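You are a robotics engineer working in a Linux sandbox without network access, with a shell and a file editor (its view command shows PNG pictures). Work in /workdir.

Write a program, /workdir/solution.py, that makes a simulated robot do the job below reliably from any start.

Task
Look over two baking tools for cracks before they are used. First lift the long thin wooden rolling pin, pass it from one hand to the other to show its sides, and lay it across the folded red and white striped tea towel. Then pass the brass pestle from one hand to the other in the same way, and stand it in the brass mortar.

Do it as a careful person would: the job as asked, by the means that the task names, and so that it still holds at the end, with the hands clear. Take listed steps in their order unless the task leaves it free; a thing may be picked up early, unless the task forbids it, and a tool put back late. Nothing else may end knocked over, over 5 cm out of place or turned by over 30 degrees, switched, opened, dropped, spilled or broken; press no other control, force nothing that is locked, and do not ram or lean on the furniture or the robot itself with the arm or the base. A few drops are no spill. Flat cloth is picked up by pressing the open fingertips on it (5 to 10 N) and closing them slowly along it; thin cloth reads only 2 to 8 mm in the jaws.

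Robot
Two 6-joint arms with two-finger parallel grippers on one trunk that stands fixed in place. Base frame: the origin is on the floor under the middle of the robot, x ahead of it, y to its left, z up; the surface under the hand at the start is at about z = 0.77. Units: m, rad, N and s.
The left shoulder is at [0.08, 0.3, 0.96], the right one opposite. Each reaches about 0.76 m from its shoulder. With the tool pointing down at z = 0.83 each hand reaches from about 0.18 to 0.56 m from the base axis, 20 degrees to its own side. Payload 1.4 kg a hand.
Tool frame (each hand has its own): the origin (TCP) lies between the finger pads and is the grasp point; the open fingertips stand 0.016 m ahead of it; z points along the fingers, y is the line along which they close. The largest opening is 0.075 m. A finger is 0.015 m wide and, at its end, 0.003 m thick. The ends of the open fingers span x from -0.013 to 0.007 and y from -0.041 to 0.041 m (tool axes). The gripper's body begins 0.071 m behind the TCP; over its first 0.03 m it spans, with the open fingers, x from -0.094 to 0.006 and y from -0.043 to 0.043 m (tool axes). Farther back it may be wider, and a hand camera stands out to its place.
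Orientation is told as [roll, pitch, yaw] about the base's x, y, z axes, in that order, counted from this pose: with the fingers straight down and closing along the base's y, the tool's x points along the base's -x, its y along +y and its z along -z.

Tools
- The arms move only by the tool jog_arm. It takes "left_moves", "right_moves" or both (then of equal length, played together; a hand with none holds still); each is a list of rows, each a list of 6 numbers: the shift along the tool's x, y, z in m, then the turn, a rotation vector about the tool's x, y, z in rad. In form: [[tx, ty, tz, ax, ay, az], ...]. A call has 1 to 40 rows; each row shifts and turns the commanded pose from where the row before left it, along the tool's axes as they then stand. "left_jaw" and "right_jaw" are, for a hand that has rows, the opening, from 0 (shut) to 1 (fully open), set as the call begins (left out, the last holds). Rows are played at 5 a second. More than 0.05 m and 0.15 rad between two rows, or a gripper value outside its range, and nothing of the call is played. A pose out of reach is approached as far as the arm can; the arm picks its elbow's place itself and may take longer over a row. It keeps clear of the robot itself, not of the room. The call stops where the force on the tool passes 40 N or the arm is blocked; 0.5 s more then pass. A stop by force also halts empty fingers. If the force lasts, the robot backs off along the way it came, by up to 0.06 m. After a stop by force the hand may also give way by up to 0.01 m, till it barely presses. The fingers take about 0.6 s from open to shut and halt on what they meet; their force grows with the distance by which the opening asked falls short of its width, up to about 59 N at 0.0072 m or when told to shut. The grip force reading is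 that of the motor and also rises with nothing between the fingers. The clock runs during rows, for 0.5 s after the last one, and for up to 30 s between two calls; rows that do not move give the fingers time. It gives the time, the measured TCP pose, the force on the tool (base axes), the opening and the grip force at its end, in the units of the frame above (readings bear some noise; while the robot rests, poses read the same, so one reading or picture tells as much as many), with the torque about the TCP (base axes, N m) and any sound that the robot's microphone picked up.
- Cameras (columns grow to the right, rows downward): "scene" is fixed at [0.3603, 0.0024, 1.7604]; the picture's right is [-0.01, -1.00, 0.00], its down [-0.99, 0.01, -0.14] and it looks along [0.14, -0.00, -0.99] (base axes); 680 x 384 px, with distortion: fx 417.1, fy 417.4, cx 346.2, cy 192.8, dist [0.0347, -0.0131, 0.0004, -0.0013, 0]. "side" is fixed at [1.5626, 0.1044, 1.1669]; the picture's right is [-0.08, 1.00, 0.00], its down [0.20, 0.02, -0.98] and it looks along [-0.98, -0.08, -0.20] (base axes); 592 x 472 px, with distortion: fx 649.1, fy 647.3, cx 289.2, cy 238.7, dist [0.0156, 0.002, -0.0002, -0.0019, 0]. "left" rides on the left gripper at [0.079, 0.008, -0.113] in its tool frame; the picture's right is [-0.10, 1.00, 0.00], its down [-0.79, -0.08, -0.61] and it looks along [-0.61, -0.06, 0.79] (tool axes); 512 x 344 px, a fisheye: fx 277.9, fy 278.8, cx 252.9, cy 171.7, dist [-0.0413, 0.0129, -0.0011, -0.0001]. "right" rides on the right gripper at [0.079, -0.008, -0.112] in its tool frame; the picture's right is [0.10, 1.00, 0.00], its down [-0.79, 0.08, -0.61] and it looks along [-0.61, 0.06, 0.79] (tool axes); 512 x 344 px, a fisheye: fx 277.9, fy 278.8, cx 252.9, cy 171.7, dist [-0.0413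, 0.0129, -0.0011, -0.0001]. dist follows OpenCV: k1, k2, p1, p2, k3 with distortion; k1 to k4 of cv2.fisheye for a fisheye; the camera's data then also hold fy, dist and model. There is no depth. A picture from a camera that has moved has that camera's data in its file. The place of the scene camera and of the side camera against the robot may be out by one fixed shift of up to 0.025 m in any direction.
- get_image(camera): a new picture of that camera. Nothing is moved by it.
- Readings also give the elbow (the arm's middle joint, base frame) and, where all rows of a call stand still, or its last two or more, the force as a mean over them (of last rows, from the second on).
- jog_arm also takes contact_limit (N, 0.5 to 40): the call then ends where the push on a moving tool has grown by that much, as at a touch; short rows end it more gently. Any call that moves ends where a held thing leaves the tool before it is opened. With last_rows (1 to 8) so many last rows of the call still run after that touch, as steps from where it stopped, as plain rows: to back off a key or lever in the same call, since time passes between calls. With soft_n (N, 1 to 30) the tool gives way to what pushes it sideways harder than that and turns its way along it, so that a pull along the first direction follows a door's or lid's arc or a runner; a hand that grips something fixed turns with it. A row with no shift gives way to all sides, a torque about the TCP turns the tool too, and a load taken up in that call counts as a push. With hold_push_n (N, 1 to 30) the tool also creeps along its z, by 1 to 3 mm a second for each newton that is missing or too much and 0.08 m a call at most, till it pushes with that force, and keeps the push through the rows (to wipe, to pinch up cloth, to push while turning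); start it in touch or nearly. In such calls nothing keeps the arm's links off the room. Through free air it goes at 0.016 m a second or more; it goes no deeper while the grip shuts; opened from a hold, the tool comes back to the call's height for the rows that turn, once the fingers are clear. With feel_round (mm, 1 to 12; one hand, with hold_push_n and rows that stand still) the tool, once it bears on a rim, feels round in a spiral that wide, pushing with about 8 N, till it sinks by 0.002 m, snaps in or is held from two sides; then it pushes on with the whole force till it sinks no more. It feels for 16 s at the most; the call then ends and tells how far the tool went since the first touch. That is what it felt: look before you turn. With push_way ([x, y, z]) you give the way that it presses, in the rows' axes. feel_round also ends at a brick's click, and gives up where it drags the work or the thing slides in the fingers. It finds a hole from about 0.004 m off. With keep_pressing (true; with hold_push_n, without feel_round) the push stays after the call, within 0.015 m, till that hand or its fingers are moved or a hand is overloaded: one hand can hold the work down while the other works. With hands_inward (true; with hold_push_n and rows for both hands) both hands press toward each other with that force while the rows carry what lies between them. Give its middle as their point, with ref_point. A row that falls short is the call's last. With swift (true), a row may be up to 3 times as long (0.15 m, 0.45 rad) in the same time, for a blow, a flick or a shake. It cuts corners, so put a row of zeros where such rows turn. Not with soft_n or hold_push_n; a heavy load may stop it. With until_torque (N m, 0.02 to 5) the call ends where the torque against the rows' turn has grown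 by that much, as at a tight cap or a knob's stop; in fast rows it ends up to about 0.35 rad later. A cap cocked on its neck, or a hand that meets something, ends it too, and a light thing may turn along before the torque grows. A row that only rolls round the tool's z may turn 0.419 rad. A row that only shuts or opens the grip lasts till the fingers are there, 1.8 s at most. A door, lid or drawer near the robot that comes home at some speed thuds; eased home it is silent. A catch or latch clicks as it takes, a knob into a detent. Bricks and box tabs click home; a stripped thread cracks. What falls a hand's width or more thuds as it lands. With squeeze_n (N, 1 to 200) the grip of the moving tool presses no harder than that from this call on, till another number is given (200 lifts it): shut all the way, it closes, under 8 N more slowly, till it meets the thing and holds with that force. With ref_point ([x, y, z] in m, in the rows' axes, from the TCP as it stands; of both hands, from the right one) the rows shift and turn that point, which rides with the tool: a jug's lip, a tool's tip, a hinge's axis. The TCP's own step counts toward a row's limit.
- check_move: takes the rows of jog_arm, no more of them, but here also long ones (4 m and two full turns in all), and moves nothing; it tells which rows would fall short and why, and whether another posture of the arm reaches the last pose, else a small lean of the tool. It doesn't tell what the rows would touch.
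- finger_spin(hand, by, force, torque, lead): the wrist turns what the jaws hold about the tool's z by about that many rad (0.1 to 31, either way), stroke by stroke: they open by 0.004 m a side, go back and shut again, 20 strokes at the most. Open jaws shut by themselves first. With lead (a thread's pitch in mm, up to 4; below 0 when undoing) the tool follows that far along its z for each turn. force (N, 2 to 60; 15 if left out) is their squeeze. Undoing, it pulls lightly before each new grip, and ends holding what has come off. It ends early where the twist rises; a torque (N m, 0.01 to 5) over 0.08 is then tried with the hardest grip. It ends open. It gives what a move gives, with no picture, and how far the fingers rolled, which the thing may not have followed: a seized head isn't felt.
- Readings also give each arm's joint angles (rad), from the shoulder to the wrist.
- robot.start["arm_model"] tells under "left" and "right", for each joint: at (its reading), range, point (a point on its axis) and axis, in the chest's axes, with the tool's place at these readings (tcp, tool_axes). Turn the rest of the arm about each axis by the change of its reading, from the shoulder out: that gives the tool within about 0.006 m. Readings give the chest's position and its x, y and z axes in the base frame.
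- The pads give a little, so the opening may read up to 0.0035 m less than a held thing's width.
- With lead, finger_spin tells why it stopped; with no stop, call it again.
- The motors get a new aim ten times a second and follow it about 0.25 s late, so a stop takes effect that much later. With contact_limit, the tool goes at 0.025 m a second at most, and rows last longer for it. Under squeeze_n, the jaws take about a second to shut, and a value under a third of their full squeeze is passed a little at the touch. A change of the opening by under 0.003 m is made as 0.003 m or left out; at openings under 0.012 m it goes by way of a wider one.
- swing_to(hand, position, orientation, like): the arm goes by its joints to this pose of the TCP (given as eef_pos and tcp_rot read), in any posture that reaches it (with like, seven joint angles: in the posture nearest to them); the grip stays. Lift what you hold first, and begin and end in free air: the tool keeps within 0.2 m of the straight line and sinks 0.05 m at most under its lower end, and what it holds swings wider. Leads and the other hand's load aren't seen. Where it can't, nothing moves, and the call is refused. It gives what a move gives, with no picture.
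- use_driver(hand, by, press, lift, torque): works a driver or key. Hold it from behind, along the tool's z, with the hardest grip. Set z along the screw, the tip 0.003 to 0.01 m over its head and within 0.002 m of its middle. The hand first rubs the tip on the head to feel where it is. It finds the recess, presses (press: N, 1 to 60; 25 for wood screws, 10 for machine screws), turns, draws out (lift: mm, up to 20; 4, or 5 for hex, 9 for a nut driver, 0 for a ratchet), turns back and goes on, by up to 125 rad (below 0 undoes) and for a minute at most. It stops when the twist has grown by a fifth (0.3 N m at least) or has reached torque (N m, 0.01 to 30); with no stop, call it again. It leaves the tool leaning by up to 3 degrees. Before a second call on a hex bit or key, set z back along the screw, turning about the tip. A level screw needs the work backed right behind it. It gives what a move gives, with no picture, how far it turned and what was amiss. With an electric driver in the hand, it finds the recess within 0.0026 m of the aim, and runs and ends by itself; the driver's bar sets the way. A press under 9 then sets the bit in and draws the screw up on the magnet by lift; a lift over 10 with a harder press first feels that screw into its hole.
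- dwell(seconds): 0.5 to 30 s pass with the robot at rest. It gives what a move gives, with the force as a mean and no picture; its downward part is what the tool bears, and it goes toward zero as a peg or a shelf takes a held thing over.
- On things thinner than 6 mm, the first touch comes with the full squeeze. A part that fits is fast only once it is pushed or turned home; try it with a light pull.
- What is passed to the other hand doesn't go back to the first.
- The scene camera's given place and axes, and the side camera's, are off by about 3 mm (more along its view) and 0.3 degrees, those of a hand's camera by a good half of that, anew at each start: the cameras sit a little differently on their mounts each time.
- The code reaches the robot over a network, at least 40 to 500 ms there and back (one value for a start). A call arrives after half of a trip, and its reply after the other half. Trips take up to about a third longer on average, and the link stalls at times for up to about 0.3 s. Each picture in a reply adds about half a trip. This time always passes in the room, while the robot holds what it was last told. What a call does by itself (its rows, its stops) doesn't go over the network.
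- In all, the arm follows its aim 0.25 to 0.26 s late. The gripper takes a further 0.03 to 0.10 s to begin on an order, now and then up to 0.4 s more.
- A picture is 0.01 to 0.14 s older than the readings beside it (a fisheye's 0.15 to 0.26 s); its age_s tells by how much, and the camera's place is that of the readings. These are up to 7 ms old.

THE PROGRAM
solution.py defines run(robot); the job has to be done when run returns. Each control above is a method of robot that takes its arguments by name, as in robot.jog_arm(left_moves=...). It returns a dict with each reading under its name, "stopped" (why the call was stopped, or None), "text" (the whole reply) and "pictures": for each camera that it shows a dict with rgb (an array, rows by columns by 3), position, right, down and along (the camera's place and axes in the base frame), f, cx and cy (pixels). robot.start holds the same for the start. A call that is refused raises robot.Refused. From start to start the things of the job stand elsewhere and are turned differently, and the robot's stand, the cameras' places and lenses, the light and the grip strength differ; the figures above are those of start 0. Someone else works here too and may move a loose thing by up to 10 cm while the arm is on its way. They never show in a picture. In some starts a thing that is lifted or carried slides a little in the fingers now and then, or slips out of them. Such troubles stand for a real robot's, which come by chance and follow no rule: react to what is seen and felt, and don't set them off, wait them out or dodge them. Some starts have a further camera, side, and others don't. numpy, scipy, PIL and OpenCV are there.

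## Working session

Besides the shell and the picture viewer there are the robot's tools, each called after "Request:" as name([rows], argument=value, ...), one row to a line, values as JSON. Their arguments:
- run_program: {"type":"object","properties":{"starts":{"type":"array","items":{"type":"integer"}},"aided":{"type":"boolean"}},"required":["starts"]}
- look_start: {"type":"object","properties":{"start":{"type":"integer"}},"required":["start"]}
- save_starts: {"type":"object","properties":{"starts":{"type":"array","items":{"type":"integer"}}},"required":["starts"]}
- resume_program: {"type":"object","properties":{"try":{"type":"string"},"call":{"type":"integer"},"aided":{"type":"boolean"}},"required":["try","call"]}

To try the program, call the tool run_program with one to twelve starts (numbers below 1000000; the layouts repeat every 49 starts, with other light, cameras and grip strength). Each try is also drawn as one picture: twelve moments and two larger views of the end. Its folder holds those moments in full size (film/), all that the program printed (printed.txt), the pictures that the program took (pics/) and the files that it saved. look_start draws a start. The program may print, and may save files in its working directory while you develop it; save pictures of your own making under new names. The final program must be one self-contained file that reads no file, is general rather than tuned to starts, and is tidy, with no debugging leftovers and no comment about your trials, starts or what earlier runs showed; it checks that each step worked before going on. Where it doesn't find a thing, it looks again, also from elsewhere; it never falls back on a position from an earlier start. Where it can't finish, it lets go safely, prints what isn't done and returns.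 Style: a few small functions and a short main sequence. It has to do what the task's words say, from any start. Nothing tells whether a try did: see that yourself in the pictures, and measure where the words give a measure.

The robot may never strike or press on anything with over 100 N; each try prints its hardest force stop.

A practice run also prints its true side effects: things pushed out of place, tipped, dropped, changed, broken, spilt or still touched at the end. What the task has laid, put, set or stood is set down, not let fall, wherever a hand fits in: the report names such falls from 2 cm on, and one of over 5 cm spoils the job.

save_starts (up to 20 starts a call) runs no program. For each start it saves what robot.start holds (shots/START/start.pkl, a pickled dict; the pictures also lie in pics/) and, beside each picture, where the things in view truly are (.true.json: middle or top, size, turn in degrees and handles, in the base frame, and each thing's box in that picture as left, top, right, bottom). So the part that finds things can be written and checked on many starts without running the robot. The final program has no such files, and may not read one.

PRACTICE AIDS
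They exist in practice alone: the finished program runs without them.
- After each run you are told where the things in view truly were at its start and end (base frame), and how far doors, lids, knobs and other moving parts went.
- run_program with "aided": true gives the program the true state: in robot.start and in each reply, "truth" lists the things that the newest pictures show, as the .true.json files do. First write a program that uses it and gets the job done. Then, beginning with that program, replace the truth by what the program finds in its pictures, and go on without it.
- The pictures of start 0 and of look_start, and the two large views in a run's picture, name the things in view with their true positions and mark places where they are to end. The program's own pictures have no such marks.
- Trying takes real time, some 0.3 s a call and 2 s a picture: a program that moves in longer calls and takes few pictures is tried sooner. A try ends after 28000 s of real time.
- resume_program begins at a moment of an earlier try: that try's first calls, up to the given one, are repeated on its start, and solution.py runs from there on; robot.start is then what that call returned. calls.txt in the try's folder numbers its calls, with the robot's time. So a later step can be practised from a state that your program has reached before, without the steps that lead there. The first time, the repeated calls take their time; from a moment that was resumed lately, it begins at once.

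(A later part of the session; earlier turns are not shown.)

View /workdir/runs/010_start7/film.png

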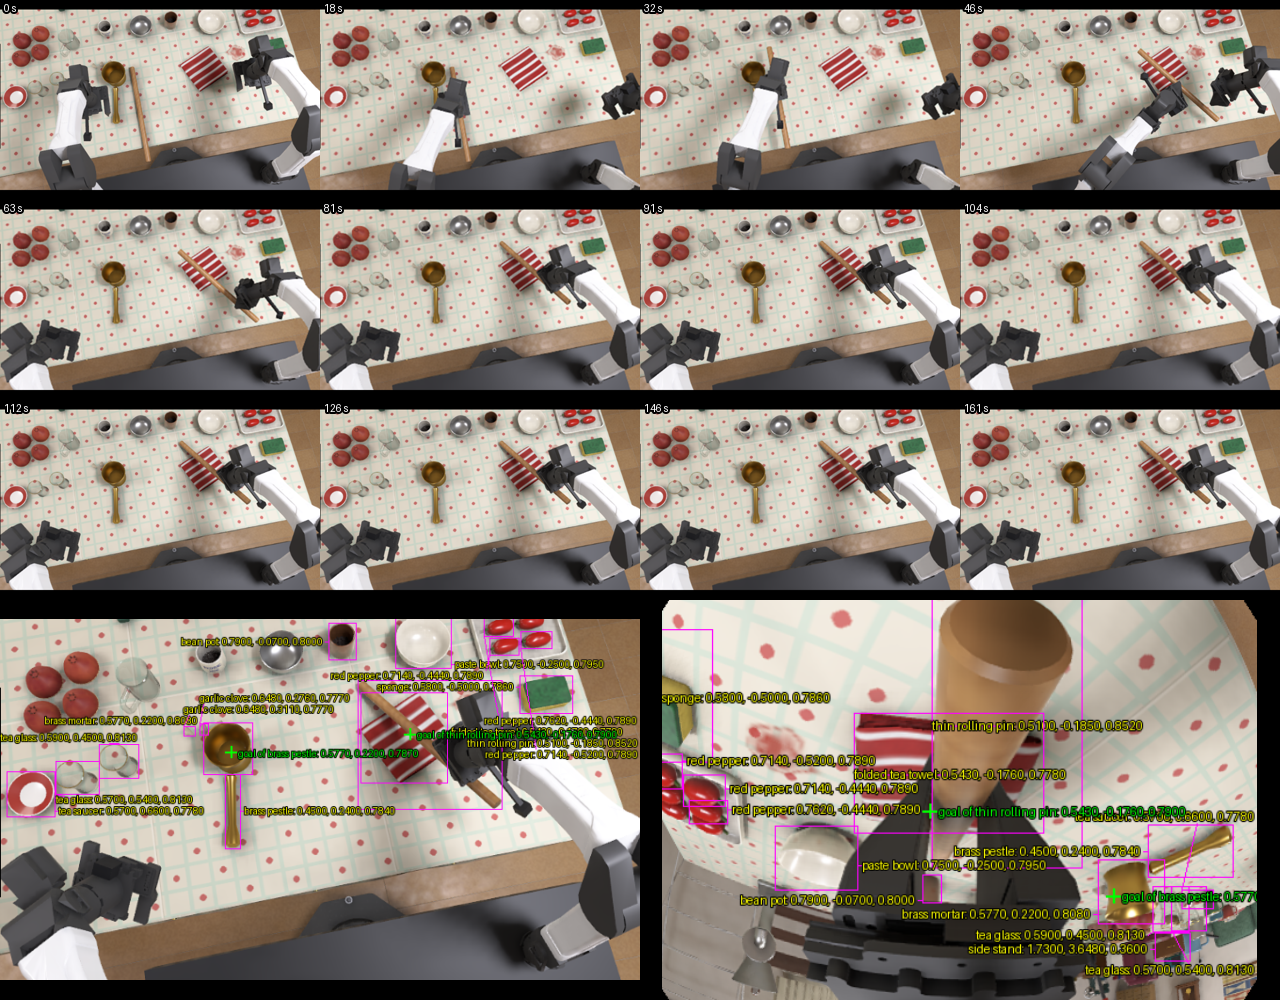

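```bash
cd /workdir && ls && ls src tools runs && wc -l src/*.py && cat src/a_head.py src/b_kin.py
```

```text
pics
runs
shots
solution.py
src
start0
tools
view
runs:
004_start0
004_start17
005_start17
005_start35
006_start17
007_start13
008_start17
009_start0
010_start1
010_start21
010_start34
010_start4
010_start6
010_start7

src:
a_head.py
b_kin.py
c_see.py
d_plan.py
e_act.py

tools:
__pycache__
build.py
carve.py
crop.py
dev2.py
dev3.py
devlib.py
devtail.py
e1.py
err.py
err2.py
err3.py
kin.py
lib.py
lp.py
mk_tables.py
mont.py
ortho.py
pm.py
rp.py
sol.py
summ.py
t_c.py
t_clut.py
t_lag.py
t_p.py
t_plan.py
t_see.py
  142 src/a_head.py
   92 src/b_kin.py
  303 src/c_see.py
  249 src/d_plan.py
  317 src/e_act.py
 1103 total
"""Look over a rolling pin and a pestle: pass each from hand to hand, then lay the pin across
the tea towel and stand the pestle in the mortar.

All places are reckoned in the frame of the overhead camera. The dots of the tablecloth tie the
hand cameras, and through them the arms, to that frame. The pose of a thing is (middle, axis),
that of a tool (place, axes); a grip is the pose of a thing in the tool's frame.
"""
from copy import copy
from dataclasses import dataclass

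import cv2
import numpy as np
from scipy.ndimage import distance_transform_edt, median as labelled_median
from scipy.optimize import least_squares
from scipy.spatial import cKDTree
from scipy.spatial.transform import Rotation, Slerp

TABLE, CLUTTER_TOP = 0.77, 0.86
AHEAD, LEFT, UP = np.eye(3)


@dataclass(eq=False)
class Shape:
    """Half widths r at the stations s along a thing's axis, counted from its middle; the height
    of its middle when it rests, and the station of its centre of mass."""
    name: str
    colour: str
    s: list
    r: list
    height: float
    balance: float = 0.0
    weight: float = 0.0


PIN = Shape("rolling pin", "wood", [-0.21, 0.21], [0.011, 0.011], 0.011, weight=1.1)
PESTLE = Shape("pestle", "brass", [-0.081, -0.075, -0.059, -0.033, 0.057, 0.074, 0.081],
               [0.008, 0.016, 0.0145, 0.0085, 0.01, 0.012, 0.005], 0.014, -0.013, 4.0)
MORTAR = Shape("mortar", "brass", [-0.0385, -0.022, 0.015, 0.0385], [0.042, 0.036, 0.04, 0.049], 0.0385)
TOWEL = Shape("tea towel", "red", [-0.08, 0.08], [0.08, 0.08], 0.0085)
TOWEL_TOP, MORTAR_FLOOR = TABLE + 2 * TOWEL.height, TABLE + 0.017


class Trouble(Exception):
    """A step did not work out."""


# ---------------------------------------------------------------- geometry

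def length(v):
    return np.sqrt(np.einsum("...i,...i->...", v, v))


def unit(v):
    return v / (length(v)[..., None] + 1e-12)


def vector(*parts):
    return np.stack(np.broadcast_arrays(*parts), -1)


def level(heading):
    return vector(np.cos(heading), np.sin(heading), 0.0)


def ramp(value, low, high):
    return np.clip((value - low) / (high - low), 0, 1)


def spin(turn):
    return Rotation.from_rotvec(turn).as_matrix()


def twist(R):
    return Rotation.from_matrix(R).as_rotvec()


def back(R):
    return np.swapaxes(R, -1, -2)


def apply(R, v):
    return np.einsum("...ij,...j->...i", R, v)


def about(axis, angle):
    """Rotation matrices about a coordinate axis."""
    R, i, j = np.zeros(np.shape(angle) + (3, 3)), (axis + 1) % 3, (axis + 2) % 3
    R[..., axis, axis] = 1
    R[..., i, i] = R[..., j, j] = np.cos(angle)
    R[..., j, i], R[..., i, j] = np.sin(angle), -np.sin(angle)
    return R


def frame(axis, toward):
    across = unit(np.cross(axis, toward))
    return np.stack(np.broadcast_arrays(axis, across, np.cross(axis, across)), -1)


def grip_at(station, lean, way):
    """The grip at `station` of a rod, with the fingers leaning along it. The sign of `way` tells
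    which of its ends lies on the camera's side."""
    axis = np.copysign(1, way)[..., None] * vector(-np.cos(lean), 0.0, np.sin(lean))
    return -station[..., None] * axis, axis


def holding(grip, pose, toward):
    """The tool that holds a thing at `pose`, its fingers pointing as near `toward` as can be."""
    axes = frame(pose[1], toward) @ back(frame(grip[1], UP))
    return pose[0] - apply(axes, grip[0]), axes


def carried(grip, tool):
    return tool[0] + apply(tool[1], grip[0]), apply(tool[1], grip[1])


def in_hand(pose, tool):
    return apply(back(tool[1]), pose[0] - tool[0]), apply(back(tool[1]), pose[1])


def outside(*excess):
    """Signed distance to a box, from the excess over its size along each of its axes."""
    return np.sqrt(sum(np.maximum(e, 0) ** 2 for e in excess)) + np.minimum(np.maximum.reduce(excess), 0)


def apart(balls, others):
    """The gap between each ball (x, y, z, radius) and the nearest of the others."""
    a, b = balls[..., :3], others[..., :3]
    square = length(a)[..., None] ** 2 + length(b)[..., None, :] ** 2 - 2 * a @ back(b)
    return (np.sqrt(abs(square)) - others[..., None, :, 3]).min(-1) - balls[..., 3]


def placed(balls, place, axes):
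    centres = place[..., None, :] + balls[:, :3] @ back(axes)
    return vector(*np.moveaxis(centres, -1, 0), balls[:, 3])


def rod_balls(shape, pose):
    stations = np.linspace(shape.s[0] + 0.009, shape.s[-1] - 0.009, int(shape.s[-1] / 0.009))
    centres = pose[0][..., None, :] + stations[:, None] * pose[1][..., None, :]
    return vector(*np.moveaxis(centres, -1, 0), np.interp(stations, shape.s, shape.r))


# ---------------------------------------------------------------- the arms

LIMITS = np.array([[-2.5, -1.535, 0.36, -1.535, -1.535, -2.059], [2.5, 2.059, 3.054, 1.535, 1.535, 2.059]])
JOINT_AXES = (2, 1, 1, 1, 0, 2)
LINKS = np.array([[20, 0, 0], [0, 0, 264], [-60, 0, 245], [0, 0, 74], [0, 0, 0], [44, 0, 166.4]]) / 1000
CAMERA, JAWS = np.array([0.079, 0, -0.113]), 0.075

# Balls (x, y, z, radius in mm) that cover a finger, with y counted from its pad, and the links.
FINGER = np.array([[0, 2, 10, 6], [-3, 5, -2, 9], [-17, 5, -8, 9], [-3, 9, -18, 11], [-30, 9, -22, 11],
                   [-5, 12, -38, 13], [-45, 12, -38, 13], [-7, 12, -60, 14], [-40, 12, -60, 14],
                   [-64, 12, -50, 13], [-85, 12, -64, 14]]) / 1000
COVER = {1: [[0, 0, z, 50] for z in (0, -66, -132, -198)],
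         2: [[0, 0, z, 46] for z in (0, -61, -122, -184)],
         3: [[0, 0, 0, 42], [-60, 0, 0, 42]],
         5: [[x, y, -88, 22] for x in (-14, -46, -78) for y in (-24, 24)]
         + [[-44, 0, -125, 42], [15, 0, -124, 10], [45, 0, -124, 10], [85, 0, -120, 22]]}


class Arm:
    """An arm and what it holds. Its joints read with offsets and its root is shifted; this error
    is learnt from the hand camera."""

    def __init__(self, hand, reply):
        self.hand, self.side = hand, 1 if hand == "left" else -1
        self.root = np.array([0.06, 0.3 * self.side, 0.96])
        self.error, self.fixes = np.zeros(9), []
        self.load = self.other = None
        self.read(reply)
        self.aim = self.as_read(self.joints)

    def read(self, reply):
        q, sign = reply[self.hand + "_joint angles"], -self.side
        self.joints = np.array([sign * q[0], q[1], q[3], q[4], sign * (q[5] - np.pi / 2), sign * q[6]])
        self.gap = reply[self.hand + "_finger_gap"]

    def chain(self, joints, error):
        """The far end and the axes of each link."""
        place, axes, frames = self.root + error[6:], np.eye(3), []
        for axis, link, angle in zip(JOINT_AXES, LINKS, np.moveaxis(joints + error[:6], -1, 0)):
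            axes = axes @ about(axis, angle)
            place = place + axes @ link
            frames.append((place, axes))
        return frames

    def tool(self, joints=None):
        return self.chain(self.joints if joints is None else joints, self.error)[-1]

    def as_read(self, joints):
        return self.chain(joints, np.zeros(9))[-1]

    def reach(self, place, axes):
        """Joint readings for tool poses; NaN where the arm is too short."""
        x, y, z = np.moveaxis(place - axes @ LINKS[5] - self.root - self.error[6:], -1, 0)
        yaw = np.arctan2(y, x)
        hand = about(2, -yaw) @ axes
        pitch = np.arctan2(hand[..., 0, 2], hand[..., 2, 2]) % (2 * np.pi)
        out = np.hypot(x, y) - LINKS[0, 0] - LINKS[3, 2] * np.sin(pitch)
        up = z - LINKS[3, 2] * np.cos(pitch)
        upper, fore = length(LINKS[1:3])
        with np.errstate(invalid="ignore"):
            bend = np.arccos((out ** 2 + up ** 2 - upper ** 2 - fore ** 2) / (2 * upper * fore))
        shoulder = np.arctan2(out, up) - np.arctan2(fore * np.sin(bend), upper + fore * np.cos(bend))
        elbow = bend - np.arctan2(LINKS[2, 0], LINKS[2, 2])
        swivel, roll = -np.arcsin(hand[..., 1, 2].clip(-1, 1)), np.arctan2(hand[..., 1, 0], hand[..., 1, 1])
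        return vector(yaw, shoulder, elbow, pitch - shoulder - elbow, swivel, roll) - self.error[:6]

    def balls(self, joints, gap):
        """Balls that cover the links and, last, the fingers."""
        frames, finger = self.chain(joints, self.error), FINGER + [0, gap / 2, 0, 0]
        parts = [placed(np.array(balls) / 1000, *frames[link]) for link, balls in COVER.items()]
        return np.concatenate(parts + [placed(finger * [1, sign, 1, 1], *frames[5]) for sign in (1, -1)], -2)

    def body(self):
        """Balls that cover the arm and its load as they are now."""
        load = [rod_balls(self.load[0], carried(self.load[1], self.tool()))] if self.load else []
        return np.concatenate([self.balls(self.joints, self.gap)] + load)

    def learn(self, place, axes, covariance):
        """Take in a true pose of the tool at the present joints; the newest counts most."""
        self.fixes.append((self.joints, place, axes, covariance))
        joints, places, turns, covariances = map(np.array, zip(*self.fixes))
        doubt = np.r_[np.full(len(joints) - 1, 3.0), 1][:, None, None] * np.diag(np.repeat([0.001, 0.004], 3))
        weights = np.linalg.inv(np.linalg.cholesky(covariances + doubt ** 2))

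        def misses(error):
            p, R = self.chain(joints, error)[-1]
            return np.r_[apply(weights, np.c_[p - places, twist(R @ back(turns))]).ravel(),
                         error / [0.03, 0.03, 0.03, 0.05, 0.05, 0.05, 0.02, 0.02, 0.012]]

        self.error = least_squares(misses, self.error, x_scale=0.01).x
```

```bash
cd /workdir && cat src/c_see.py
```

```text
# ---------------------------------------------------------------- pictures

CELL = 0.0025
GRID = np.stack(np.meshgrid(np.arange(0.1, 1.05, CELL), np.arange(-0.65, 0.6, CELL), indexing="ij"), -1)


def disc(size):
    return cv2.getStructuringElement(cv2.MORPH_ELLIPSE, (int(size) | 1, int(size) | 1))


def morph(image, operation, size):
    return cv2.morphologyEx(image.astype(np.float32), operation, disc(size))


def blur(image, sigma):
    return cv2.GaussianBlur(image.astype(np.float32), (0, 0), sigma)


class View:
    """A picture with its camera, and its colours as log ratios to the cloth's white."""

    def __init__(self, picture):
        self.place = np.array(picture["position"], float)
        self.axes = np.array([picture["right"], picture["down"], picture["along"]], float).T
        self.focal = np.array([picture["f"], picture.get("fy", picture["f"])])
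        self.centre = np.array([picture["cx"], picture["cy"]])
        self.lens = np.r_[picture.get("dist", []), np.zeros(5)][:5]
        self.fisheye = picture.get("model") == "fisheye"
        rgb = blur(picture["rgb"], 0.6) + 6
        pale = (rgb.min(2) > 0.72 * rgb.max(2)) & (rgb.min(2) > 0.5 * np.percentile(rgb, 90))
        tone = np.log(rgb / np.median(rgb[pale] if pale.any() else rgb.reshape(-1, 3), 0))
        self.red, self.yellow, self.light = tone[..., 0] - tone[..., 1], tone[..., 1] - tone[..., 2], tone[..., 1]
        self.sight = self.unproject(np.indices(rgb.shape[1::-1]).T.astype(float))
        self.hidden = (self.light < -0.7) & (abs(self.red) < 0.2) & (self.yellow < 0.15)

    def bend(self, angle):
        return np.polyval(np.r_[self.lens[3::-1], 1], angle ** 2)

    def project(self, points):
        x, y, z = np.moveaxis((points - self.place) @ self.axes, -1, 0)
        if self.fisheye:
            radius = np.hypot(x, y) + 1e-12
            angle = np.minimum(np.arctan2(radius, z), 1.5)
            return vector(x, y) * (angle * self.bend(angle) / radius)[..., None] * self.focal + self.centre
        k1, k2, p1, p2, k3 = self.lens
        x, y = np.clip([x, y] / np.maximum(z, 1e-3), -1.3, 1.3)
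        q = x * x + y * y
        gain = 1 + q * (k1 + q * (k2 + q * k3)) + 2 * (p1 * y + p2 * x)
        return vector(x * gain + p2 * q, y * gain + p1 * q) * self.focal + self.centre

    def unproject(self, pixels):
        """Rays in the camera's axes."""
        plane = (pixels - self.centre) / self.focal
        if self.fisheye:
            angle = radius = length(plane) + 1e-12
            for _ in range(4):
                angle = radius / self.bend(angle)
            return np.dstack([plane * (np.sin(angle) / radius)[..., None], np.cos(angle)])
        plane = cv2.undistortPoints(plane.reshape(-1, 1, 2), np.eye(3), self.lens).reshape(plane.shape)
        return unit(vector(plane[..., 0], plane[..., 1], 1.0))

    def carry(self, pivot, shift, turn):
        self.place, self.axes = pivot + shift + turn @ (self.place - pivot), turn @ self.axes

    def covered(self, balls):
        """The pixels that look at any of the balls."""
        towards = (balls[:, :3] - self.place) @ self.axes
        clear = length(towards) > balls[:, 3] + 0.03
        tangent = np.sqrt(length(towards[clear]) ** 2 - balls[clear, 3] ** 2)
        return (self.sight.astype(np.float32) @ (towards[clear].T / tangent).astype(np.float32) > 1).any(-1)

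    def from_above(self, image, z):
        """The image laid onto GRID at height z; zero where the camera does not see it well."""
        points = vector(GRID[..., 0], GRID[..., 1], z)
        uv = self.project(points).astype(np.float32)
        steep = length(points - self.place) < 3 * (self.place[2] - z)
        return cv2.remap(image.astype(np.float32), uv[..., 0], uv[..., 1], cv2.INTER_LINEAR) * steep

    def evidence(self, colour, bulk=None):
        """+1 where the colour shows, -1 where it does not, 0 where the view is blocked.
        Glare, and patches of the colour that are wider than `bulk` pixels, tell nothing either."""
        hue = self.red / np.maximum(self.yellow, 0.01)
        wood = ramp(self.yellow, 0.06, 0.2) * ramp(hue, 0.6, 0.75) * ramp(hue, 1.9, 1.4)
        brass = ramp(self.yellow, 0.1, 0.3) * ramp(hue, 0.7, 0.55)
        red = ramp(self.red - np.maximum(self.yellow, 0), 0.35, 0.7)
        match, blocked = {"wood": wood, "brass": brass, "red": red}[colour], self.hidden
        if colour == "brass":
            match, blocked = morph(match, cv2.MORPH_CLOSE, 7 if self.fisheye else 3), blocked | (self.light > 0.35)
        if colour == "red":
            blocked = blocked | (np.maximum(wood, brass) > 0.5)
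        blocked = blocked & (match < 0.5)
        if bulk:
            blocked |= morph(match > 0.5, cv2.MORPH_OPEN, bulk) > 0
        return (2 * match - 1) * ~blocked


def on_table(place, rays):
    """Where rays meet the table, as complex numbers."""
    points = place + rays * ((TABLE - place[..., 2:]) / np.minimum(rays[..., 2:], -0.02))
    return points[..., 0] + 1j * points[..., 1]


# ---------------------------------------------------------------- the tablecloth

def dot_rays(view):
    """Rays to the red dots of the tablecloth."""
    bump = morph(blur(view.red - 0.6 * np.maximum(view.yellow, 0), 0.5), cv2.MORPH_TOPHAT, 41 if view.fisheye else 13)
    count, labels, boxes, _ = cv2.connectedComponentsWithStats((bump > 0.25).astype(np.uint8))
    dots = []
    for label, (x, y, w, h, area) in enumerate(boxes):
        if not 6 <= area <= 1500 or min(x, y, bump.shape[1] - x - w, bump.shape[0] - y - h) == 0:
            continue
        box = np.s_[y:y + h, x:x + w]
        rays, weights = view.sight[box][labels[box] == label] @ view.axes.T, bump[box][labels[box] == label] - 0.2
        points = on_table(view.place, rays)
        narrow, wide = 4 * np.sqrt(abs(np.linalg.eigvalsh(np.cov(points.real, points.imag))))
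        if rays[:, 2].max() < -0.12 and narrow > 0.007 and wide < min(0.026, 2.2 * narrow):
            dots.append(unit(weights @ rays))
    return np.reshape(dots, (-1, 3))


def find_lattice(view):
    """Step and origin (complex numbers) of the square lattice of dots, or None."""
    dots = on_table(view.place, dot_rays(view))
    if len(dots) < 20:
        return None
    points, middle = vector(dots.real, dots.imag), dots.mean()
    gaps, nearest = cKDTree(points).query(points, 5)
    steps, pitch = (dots[nearest[:, 1:]] - dots[:, None]).ravel(), np.median(gaps[:, 1:3])
    step = pitch * np.exp(0.25j * np.angle(np.sum(steps[abs(abs(steps) / pitch - 1) < 0.1] ** 4)))
    cells = (dots[np.argsort(abs(dots - middle))[:25]] - middle) / step
    phase = np.angle(np.exp(2j * np.pi * vector(cells.real, cells.imag)).sum(0)) / (2 * np.pi)
    origin = middle + step * complex(*phase)
    for reach in (0.25, 0.4, 0.8):
        cells = (dots - origin) / step
        good = (abs(cells - np.round(cells)) < 0.1) & (abs(dots - origin) < reach)
        if good.sum() < 6:
            return None
        step, origin = np.polyfit(np.round(cells[good]), dots[good], 1)
    return step, origin


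def register(view, lattice, pivot, spread):
    """The shift and the turn about `pivot` that put the view's dots on the lattice, with their
    covariance, or None. `spread` is the likely size of the turn."""
    step, origin = lattice
    rays = dot_rays(view)
    rays = rays[abs(on_table(view.place, rays) - complex(*view.place[:2])) < 0.6]
    if len(rays) < 8:
        return None

    def cast(x):
        R = spin(x[..., 3:])
        place, turned = (pivot + x[..., :3] + apply(R, view.place - pivot))[..., None, :], rays @ back(R)
        return place, turned, (on_table(place, turned) - origin) / step

    def misses(x, cells):
        place, turned, _ = cast(x)
        nodes = np.round(cells) * step + origin
        return (unit(vector(nodes.real, nodes.imag, TABLE) - place) - turned) * view.focal[0]

    tries = np.random.default_rng(0).normal(size=(8000, 6)) * [0, 0, 0.004, spread, spread, 1.4 * spread]
    cells = cast(tries)[2]
    waves = np.exp(2j * np.pi * np.stack([cells.real, cells.imag])) @ -rays[:, 2]
    best = np.argmax(abs(waves).sum(0))
    slip = complex(*np.angle(waves[:, best])) / (2 * np.pi) * step
    x = tries[best] - [slip.real, slip.imag, 0, 0, 0, 0]
    for _ in range(3):
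        cells = cast(x)[2]
        result = least_squares(lambda y: np.r_[misses(y, cells).ravel(), y / spread / np.repeat([0.6, 2], 3)],
                               x, loss="cauchy", f_scale=1.5, x_scale=0.01)
        x = result.x
    if (length(misses(x, cast(x)[2])) < 1.5).sum() < max(8, 0.6 * len(rays)) or length(x[:3]) > spread:
        return None
    return x[:3], spin(x[3:]), np.linalg.inv(result.jac.T @ result.jac)


def bare_cloth(views, lattice):
    """The cells of GRID in which some view shows the cloth's pattern."""
    cells = (GRID[..., 0] + 1j * GRID[..., 1] - lattice[1]) / lattice[0]
    label = (cells.real % 1 * 24).astype(int) % 24 * 24 + (cells.imag % 1 * 24).astype(int) % 24
    plain = views[0].from_above((abs(views[0].yellow) < 0.1) & ~views[0].hidden, TABLE) > 0.99

    def detail(maps):
        return np.dstack([(layer - blur(layer, 3)).clip(-0.05, 0.05) for layer in maps])

    maps = [[view.from_above(layer, TABLE) for layer in (view.red, 0.4 * view.light)] for view in views]
    pattern = detail([labelled_median(layer[plain], label[plain], np.arange(24 * 24))[label] for layer in maps[0]])
    likeness = [blur((seen * pattern).sum(-1), 3) / np.sqrt(blur(length(seen) ** 2, 3) * blur(length(pattern) ** 2, 3) + 1e-9)
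                for seen in map(detail, maps)]
    return np.max(likeness, 0) > 0.6


# ---------------------------------------------------------------- finding things

def depth_inside(shape, middle, axis, place, rays):
    """How far (m) each ray passes inside the outline of a turned thing."""
    s, r = np.array(shape.s)[:, None], np.array(shape.r)[:, None]
    offset, cos = middle - place, rays @ axis
    sin = np.sqrt(np.maximum(1 - cos ** 2, 1e-6))
    aside = abs(rays @ np.cross(axis, offset)) / sin
    along = (cos * (rays @ offset) - axis @ offset) / sin
    body = np.minimum(np.interp(along / sin, shape.s, shape.r) - aside, s[-1] * sin - abs(along))
    squash = r * np.maximum(abs(cos), 0.02)
    x, y = aside / r, (along - s * sin) / squash
    size = np.hypot(x, y)
    return np.maximum(body, ((1 - size) * size / (np.hypot(x / r, y / squash) + 1e-9)).max(0))


def sighting(view, shape, pose, others):
    """Rays near the thing's expected outline, and whether each shows the thing's colour."""
    distance = max(length(pose[0] - view.place), 0.1)
    width = 2 * max(shape.r) * view.focal[0] / (min(distance, 0.2) if view.fisheye else distance)
    near = view.covered(rod_balls(shape, pose) + [0, 0, 0, 0.03])
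    if view.fisheye:
        near[::2] = near[:, ::2] = False
    rays, evidence = view.sight[near] @ view.axes.T, view.evidence(shape.colour, 2.2 * width if shape is PIN else None)[near]
    keep = evidence != 0
    for other, place in others.items():
        if other is not shape and other.colour == shape.colour:
            keep &= depth_inside(other, *place, view.place, rays) < -0.003
    return view.place, rays[keep], (evidence[keep] + 1) / 2, distance / view.focal[0]


def fit(shape, pose, spread, views, others, axes=np.eye(3)):
    """Fit a thing's outline to the views, from `pose`. `spread` holds the likely shifts along and
    turns about `axes`. Returns the pose and the share of its visible outline that matches."""
    def moved(x):
        return pose[0] + axes @ (x * spread)[:3], spin(axes @ (x * spread)[3:]) @ pose[1]

    x = np.zeros(6)
    for soft in (0.006, 0.003, 0.0):
        seen = [sighting(view, shape, moved(x), others) for view in views]

        def misfit(y):
            trial = moved(y)
            return np.concatenate([0.5 + 0.5 * np.tanh(depth_inside(shape, *trial, place, rays) / max(soft, pixel)) - shows
                                   for place, rays, shows, pixel in seen] + [y])

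        x = least_squares(misfit, x, max_nfev=10, ftol=1e-4, xtol=1e-3).x
    shown = np.concatenate([shows[depth_inside(shape, *moved(x), place, rays) > 0] for place, rays, shows, _ in seen])
    return moved(x), shown.sum() / (len(shown) + 30)


def search(evidence, shape, headings):
    """Best (score, place, heading) for a thing's footprint in a map over GRID."""
    offsets = np.arange(-int(1.5 * shape.s[-1] / CELL) - 4, int(1.5 * shape.s[-1] / CELL) + 5) * CELL
    best = (-np.inf,)
    for heading in headings:
        cells = (offsets[:, None] + 1j * offsets) * np.exp(-1j * heading)
        stencil = abs(cells) < 0.045 if shape is MORTAR else abs(cells.imag) < np.interp(cells.real, shape.s, shape.r, 0, 0)
        score = cv2.filter2D(evidence, -1, stencil.astype(np.float32) / stencil.sum(), borderType=cv2.BORDER_CONSTANT)
        if score.max() > best[0]:
            best = score.max(), GRID[np.unravel_index(score.argmax(), score.shape)], heading
    return best


def find_towel(views):
    total = np.zeros(GRID.shape[:2], np.float32)
    for view in views:
        evidence = view.from_above(view.evidence("red"), TOWEL_TOP)
        stripes = morph(evidence, cv2.MORPH_CLOSE, 0.022 / CELL)
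        striped = morph((stripes > 0.5) & (evidence < 0), cv2.MORPH_DILATE, 0.05 / CELL)
        total += np.where(stripes > 0, stripes * striped, stripes)
    score, place, heading = search(total.clip(-1, 1), TOWEL, np.radians(np.arange(0, 90, 5)))
    return (np.r_[place, TABLE + TOWEL.height], level(heading)) if score > 0.4 else None


def on_towel(point, towel, margin=0.0):
    return abs((point - towel[0]) @ frame(towel[1], UP))[:2].max() < TOWEL.s[-1] - margin


def find_resting(shape, views, others):
    """The pose of the mortar or a lying rod, or None."""
    z, stride = TABLE + shape.height, {PIN: 2, PESTLE: 5, MORTAR: 180}[shape]
    for view in views:
        bulk = None if shape is MORTAR else 0.045 * view.focal[0] / (view.place[2] - z)
        evidence = view.from_above(view.evidence(shape.colour, bulk), z)
        score, place, heading = search(evidence, shape, np.radians(np.arange(0, 180, stride)))
        middle = np.r_[place, z]
        if shape is not MORTAR and TOWEL in others and on_towel(middle, others[TOWEL]):
            middle += (view.place - middle) * (TOWEL_TOP - TABLE) / (view.place[2] - z)
        guesses = {MORTAR: [UP], PIN: [level(heading)], PESTLE: [level(heading), -level(heading)]}[shape]
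        pose, match = max((fit(shape, (middle, axis), RESTING, views, others) for axis in guesses), key=lambda f: f[1])
        if score > 0.25 and match > 0.65:
            return pose
    return None


def find_standing(views, others):
    """The pose of the pestle if it stands in the mortar, upright or leaning on the rim, or None."""
    foot = np.r_[others[MORTAR][0][:2], MORTAR_FLOOR]
    guesses = [(foot + PESTLE.s[-1] * axis, axis) for axis in [UP, *unit(UP + 0.65 * level(np.arange(16) * np.pi / 8))]]
    scores = [sum((2 * shows[depth_inside(PESTLE, *guess, place, rays) > 0] - 1).sum() for place, rays, shows, _ in
                  (sighting(view, PESTLE, guess, others) for view in views)) for guess in guesses]
    pose, match = fit(PESTLE, guesses[np.argmax(scores)], [0.01, 0.01, 0.003, 0.2, 0.2, 0.2], views, others)
    inside = length(pose[0] + PESTLE.s[0] * pose[1] - foot) < 0.035
    return pose if match > 0.55 and inside else None


RESTING = np.array([0.02, 0.02, 0.001, 0.004, 0.004, 0.2])
```

```bash
cd /workdir && cat src/d_plan.py
```

```text
# ---------------------------------------------------------------- planning

TRUNK = [([0.08, 0, 0.868], [0.12, 0.42, 0.028]), ([0, 0, 1.2], [0.06, 0.06, 0.5])]
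OPENING, BLOCKED = 0.05, 1000.0
FINGERTIPS = np.array([[x, y * (OPENING / 2 + 0.003), 0.016, 0] for x in (-0.008, 0.007) for y in (-1, 1)])


class Table:
    """The things of the job where they rest, and maps of the table top and the clutter on it."""

    def __init__(self):
        self.poses = {}
        self.clutter, self.edge = np.full((2, *GRID.shape[:2]), -0.01)

    def chart(self, views, lattice):
        """Whatever is not bare cloth, a known thing or beyond the table's edge counts as clutter."""
        def signed(mask):
            return (distance_transform_edt(mask) - distance_transform_edt(~mask)) * CELL

        free = bare_cloth(views, lattice)
        hull = cv2.convexHull(cv2.findNonZero(morph(free, cv2.MORPH_OPEN, 0.04 / CELL).astype(np.uint8)))
        self.edge = signed(cv2.fillConvexPoly(np.zeros(free.shape, np.uint8), hull, 1) > 0)
        for view in views:
            free |= (self.edge < 0.025) & (view.from_above(view.yellow > 0.1 if view.fisheye else view.light < 9, TABLE) > 0.5)
        points = vector(GRID[..., 0], GRID[..., 1], TABLE)
        for shape, pose in self.poses.items():
            for z in (0.0, shape.height, 2 * pose[0][2] - 2 * TABLE):
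                free |= self.distance(shape, points + (views[0].place - points) * z / (views[0].place[2] - TABLE)) < 0.022
        self.clutter = signed(morph(free, cv2.MORPH_CLOSE, 0.015 / CELL) > 0) - 0.008

    def without(self, shape):
        rest = copy(self)
        rest.poses = {other: pose for other, pose in self.poses.items() if other is not shape}
        return rest

    @staticmethod
    def at(chart, points):
        cell = ((points[..., :2] - GRID[0, 0]) / CELL).round().astype(int).clip(0, np.array(chart.shape) - 1)
        return chart[cell[..., 0], cell[..., 1]]

    def distance(self, shape, points, wall=1.0):
        middle, axis = self.poses[shape]
        along, across, third = np.moveaxis((points - middle) @ frame(axis, UP + 1e-3 * AHEAD), -1, 0)
        if shape is TOWEL:
            return outside(abs(along) - shape.s[-1], abs(across) - shape.r[0], abs(third) - shape.height)
        radial = np.hypot(across, third) - np.interp(along, shape.s, shape.r)
        return outside(np.maximum(radial, -radial - wall), abs(along) - shape.s[-1])

    def room(self, balls):
        """The gap between each ball and the table, whatever is on it and the robot's trunk."""
        points = balls[..., :3]
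        gaps = [points[..., 2] - TABLE, outside(self.at(self.clutter, points), points[..., 2] - CLUTTER_TOP)]
        gaps += [outside(*np.moveaxis(abs(points - middle) - half, -1, 0)) for middle, half in TRUNK]
        gaps += [self.distance(shape, points, 0.007 if shape is MORTAR else 1.0) for shape in self.poses]
        return np.minimum.reduce(gaps) - balls[..., 3]

    def hazard(self, points):
        """How bad a place it is to hold something over: near the edge, or near other things."""
        below = points * [1, 1, 0] + TABLE * UP
        gaps = [self.at(self.clutter, below)] + [self.distance(shape, below) for shape in self.poses if shape is not TOWEL]
        return 5 * ramp(self.at(self.edge, below), 0.15, 0.0) + sum(3 * ramp(gap, 0.12, 0.0) ** 2 for gap in gaps)


def strain(table, arm, joints, gap, load=None, partner=None):
    """What it costs to stand so near the joints' ends, the things around and the partner's balls."""
    slack = np.minimum(joints - LIMITS[0], LIMITS[1] - joints)
    cost, fits = np.full(slack.shape[:-1], np.inf), (slack > 0).all(-1)
    balls = arm.balls(joints[fits], gap)
    room, links = np.full(balls.shape[:-1], np.inf), balls.shape[1] - 2 * len(FINGER)
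    if load:
        grip = [np.broadcast_to(part, fits.shape + (3,))[fits] for part in load[1]]
        rod = rod_balls(load[0], carried(grip, arm.tool(joints[fits])))
        room = np.concatenate([room, apart(rod, balls[:, :links])], 1)
        balls = np.concatenate([balls, rod], 1)
    if partner is not None:
        room = np.minimum(room, apart(balls, partner if partner.ndim == 2 else partner[fits]))
    room = np.minimum(room, table.room(balls))
    cost[fits] = ((np.maximum(1 - room / 0.04, 0) ** 3).sum(1) + 12 * ramp(room[:, :links].min(1), 0.025, -0.005) ** 2
                  + 2 * ramp(room.min(1), 0.0, -0.005) ** 2 + BLOCKED * (room.min(1) < -0.005)
                  + 8 * (ramp(slack[fits], 0.3, 0) ** 3).sum(1))
    return cost


def cheapest(trial, bounds, count=2500, rounds=5):
    """Evolve parameters within their bounds to the least cost. trial(*parameters) gives the costs
    and further arrays; those of the best are returned."""
    random, (low, high) = np.random.default_rng(0), np.array(bounds, float).T
    x = np.vstack([(low + high) / 2, random.uniform(low, high, (3 * count, len(low)))])
    for size in 0.12 * 0.55 ** np.arange(rounds):
        elite = x[np.argsort(trial(*x.T)[0])[:max(count // 80, 5)]]
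        young = random.choice(elite, count // 3) + random.normal(size=(count // 3, len(low))) * size * (high - low)
        x = np.vstack([elite, young.clip(low, high)])
    results = trial(*x.T)
    return [result[np.argmin(results[0])] for result in results]


def travel_cost(arm, joints):
    return 0.4 * np.nan_to_num(length(joints - arm.joints))


def plan_way(table, arm, joints, gap, load, distance):
    """The joints at the far end of the freest straight way out from `joints`."""
    place, axes = arm.tool(joints)

    def trial(*direction):
        way = unit(vector(*direction))
        path = arm.reach(place + way[:, None] * np.linspace(0, distance, 9)[1:, None], axes)
        cost = strain(table, arm, path, gap, load, arm.other.body())
        return np.minimum(cost, 100 + cost / 100).mean(1) + 4 * (way @ axes[:, 1]) ** 2 - way @ (UP - axes[:, 2]), path[:, -1]

    cost, end = cheapest(trial, [(-1, 1)] * 3, 150, 4)
    if not np.isfinite(cost):
        raise Trouble(f"the {arm.hand} hand has no straight way there")
    return end


def plan_route(table, arm, goal):
    """A joint path to the goal, bent where it has to be."""
    t = np.linspace(0, 1, 26)[:, None]

    def trial(*bends):
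        first, second = vector(*bends[:6])[:, None], vector(*bends[6:])[:, None]
        path = arm.joints + t * (goal - arm.joints) + np.sin(np.pi * t) * first + np.sin(2 * np.pi * t) * second
        cost = strain(table, arm, path[:, 1:-1], arm.gap, arm.load, arm.other.body()).sum(1)
        return cost + 6 * (length(first) + 2 * length(second))[:, 0], cost, path

    _, cost, path = trial(*np.zeros((12, 1)))
    if cost[0] < 4:
        return path[0]
    _, cost, path = cheapest(trial, [(-0.6, 0.6)] * 6 + [(-0.2, 0.2)] * 6, 100)
    if cost > BLOCKED:
        raise Trouble(f"the {arm.hand} arm has no free way")
    return path


def plan_take(table, arm, shape, stations, leans, ways):
    """Cost and joints of the best grasp on a lying rod, with the fingertips down beside it."""
    pose = table.poses[shape]

    def trial(station, lean, way, tilt):
        toward = tilt[:, None] * np.cross(UP, pose[1]) - UP
        place, axes = holding(grip_at(station, lean, way), pose, toward)
        depth = (placed(FINGERTIPS, place, axes)[..., 2].min(1) - pose[0][2] + shape.height) / axes[:, 2, 2]
        joints = arm.reach(place - depth[:, None] * axes[..., 2], axes)
        return (strain(table, arm, joints, OPENING) + travel_cost(arm, joints) + (tilt / 0.08) ** 2 + ((lean - np.mean(leans)) / 0.4) ** 2
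                + ((station - np.mean(stations)) / np.ptp(stations) * 5) ** 2), joints

    return cheapest(trial, [stations, leans, ways, (-0.3, 0.3)])


def plan_put(table, arm, shape, rest, bounds, grip=None):
    """Cost, joints and grip to set a rod down. rest(*parameters) gives its pose, the way to point
    the fingers and a cost; without a grip, the best one is sought too."""
    def trial(station, lean, way, *parameters):
        held = grip or grip_at(station, lean, way)
        pose, toward, cost = rest(*parameters)
        joints = arm.reach(*holding(held, pose, toward))
        cost = cost + strain(table, arm, joints, OPENING, (shape, held)) + travel_cost(arm, joints)
        if grip is None:
            cost = cost + ((station - np.mean(stations)) / np.ptp(stations) * 3) ** 2 + ((lean - np.mean(leans)) / 0.4) ** 2
        return cost, joints, *np.broadcast_arrays(*held, joints[:, :3])[:2]

    stations, leans, ways = PUTTING_GRIPS[shape]
    cost, joints, *held = cheapest(trial, [stations, leans, ways] + bounds)
    return cost, joints, held


def lying_at(table, arm, shape, centre, play):
    """Ways to lay a rod down within `play` of `centre`, well away from the other things; the
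    pestle with its head to the arm, as it has to lie to be taken for standing up."""
    def rest(x, y, heading, tilt):
        middle, axis = centre + vector(x, y, shape.height), level(heading)
        cost = 6 * (x * x + y * y) / play ** 2 + (tilt / 0.15) ** 2 + 50 * ramp(table.at(table.edge, middle), 0.07, 0.0)
        if shape is PESTLE:
            cost = cost - 5 * (axis * unit(middle - arm.root)).sum(1)
        for other in {MORTAR, PESTLE} & set(table.poses) - {shape}:
            gap = table.distance(other, rod_balls(shape, (middle, axis))[..., :3]).min(1)
            cost = cost + 8 * ramp(gap, 0.14, 0.0) ** 2
        return (middle, axis), tilt[:, None] * np.cross(UP, axis) - UP, cost

    return rest, [(-play, play), (-play, play), (-4, 4), (-0.5, 0.5)]


def standing_in(table, arm):
    """Ways to stand the pestle in the mortar; off centre or leaning only where reach demands it."""
    floor = np.r_[table.poses[MORTAR][0][:2], MORTAR_FLOOR]
    inward = unit((arm.root - floor) * [1, 1, 0])

    def rest(offset, tilt, heading):
        axis = unit(UP + np.maximum(tilt, 0)[:, None] * inward)
        middle = floor + offset[:, None] * inward + PESTLE.s[-1] * axis
        return (middle, axis), level(heading), (offset / 0.006) ** 2 + 150 * np.maximum(tilt, 0)

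    return rest, [(0, 0.012), (-0.4, 0.3), (-2, 2)]


def plan_goal(table, arm, shape, grip=None):
    if shape is PESTLE:
        return plan_put(table, arm, shape, *standing_in(table, arm), grip)
    return plan_put(table, arm, shape, *lying_at(table, arm, shape, np.r_[table.poses[TOWEL][0][:2], TOWEL_TOP], 0.025), grip)


def plan_meeting(table, giver, grip):
    """Joints of the giver and the taker at which the taker gets this grip, low over the table."""
    taker, (shape, given) = giver.other, giver.load

    def trial(x, y, z, heading, slope, giver_roll, taker_roll):
        pose = vector(x, y, z), unit(level(heading) + np.tan(slope)[:, None] * UP)
        around = frame(pose[1], UP)
        tools = [holding(held, pose, apply(around, vector(0.0, np.sin(roll), np.cos(roll))))
                 for held, roll in ((given, giver_roll), (grip, taker_roll))]
        giving, taking = giver.reach(*tools[0]), taker.reach(*tools[1])
        waiting = taker.reach(tools[1][0] - 0.07 * tools[1][1][..., 2], tools[1][1])
        fits = np.all([((q > LIMITS[0]) & (q < LIMITS[1])).all(1) for q in (giving, taking, waiting)], 0)
        cost, mine = np.full(len(x), np.inf), giver.balls(giving[fits], giver.gap)
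        cost[fits] = (strain(table, giver, giving[fits], giver.gap, giver.load)
                      + strain(table, taker, taking[fits], OPENING, (shape, grip), mine)
                      + strain(table, taker, waiting[fits], OPENING, None, mine))
        cost += (travel_cost(giver, giving) + travel_cost(taker, taking) + ((z - 0.9) / 0.04) ** 2
                 + table.hazard(pose[0]) + 2 * np.cos(giver_roll - taker_roll) ** 4)
        return cost, giving, taking

    cost, giving, taking = cheapest(trial, [(0.35, 0.65), (-0.2, 0.2), (0.88, 1.05), (-4, 4), (-0.6, 1.2),
                                            (-2.2, 2.2), (-2.2, 2.2)], 4000, 6)
    if cost > BLOCKED:
        raise Trouble(f"the hands cannot meet at the {shape.name}")
    return giving, taking


def plan_watch(table, arm, point, along):
    """Joints from which the hand camera sees a point between the fingers, best along a given line."""
    gaze = unit(UP - 0.5 * AHEAD)

    def trial(distance, heading, slope):
        look = unit(level(heading) - slope[:, None] * UP)
        axes = frame(look, -UP) @ frame(gaze, AHEAD).T
        joints = arm.reach(point - distance[:, None] * look - axes @ CAMERA, axes)
        return (3 * strain(table, arm, joints, JAWS, None, arm.other.body()) + travel_cost(arm, joints)
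                + ((distance - 0.3) / 0.05) ** 2 + ((slope - 0.55) / 0.3) ** 2 - 4 * abs(level(heading) @ along)), joints

    cost, joints = cheapest(trial, [(0.25, 0.5), (-2, 2), (0.3, 1.2)], 600)
    return joints if cost < BLOCKED else arm.joints


# Stations, leans and ways of the grips with which a rod is first lifted, and last set down.
LIFTING_GRIPS = {PIN: [(-0.09, 0.09), (-0.2, 0.6), (-1, 1)], PESTLE: [(-0.048, 0.006), (-0.2, 1.1), (-1, 1)]}
PUTTING_GRIPS = {PIN: [(0.085, 0.14), (-0.1, 0.55), (-1, 1)], PESTLE: [(0.028, 0.042), (-0.25, 0.15), (1, 1)]}
```

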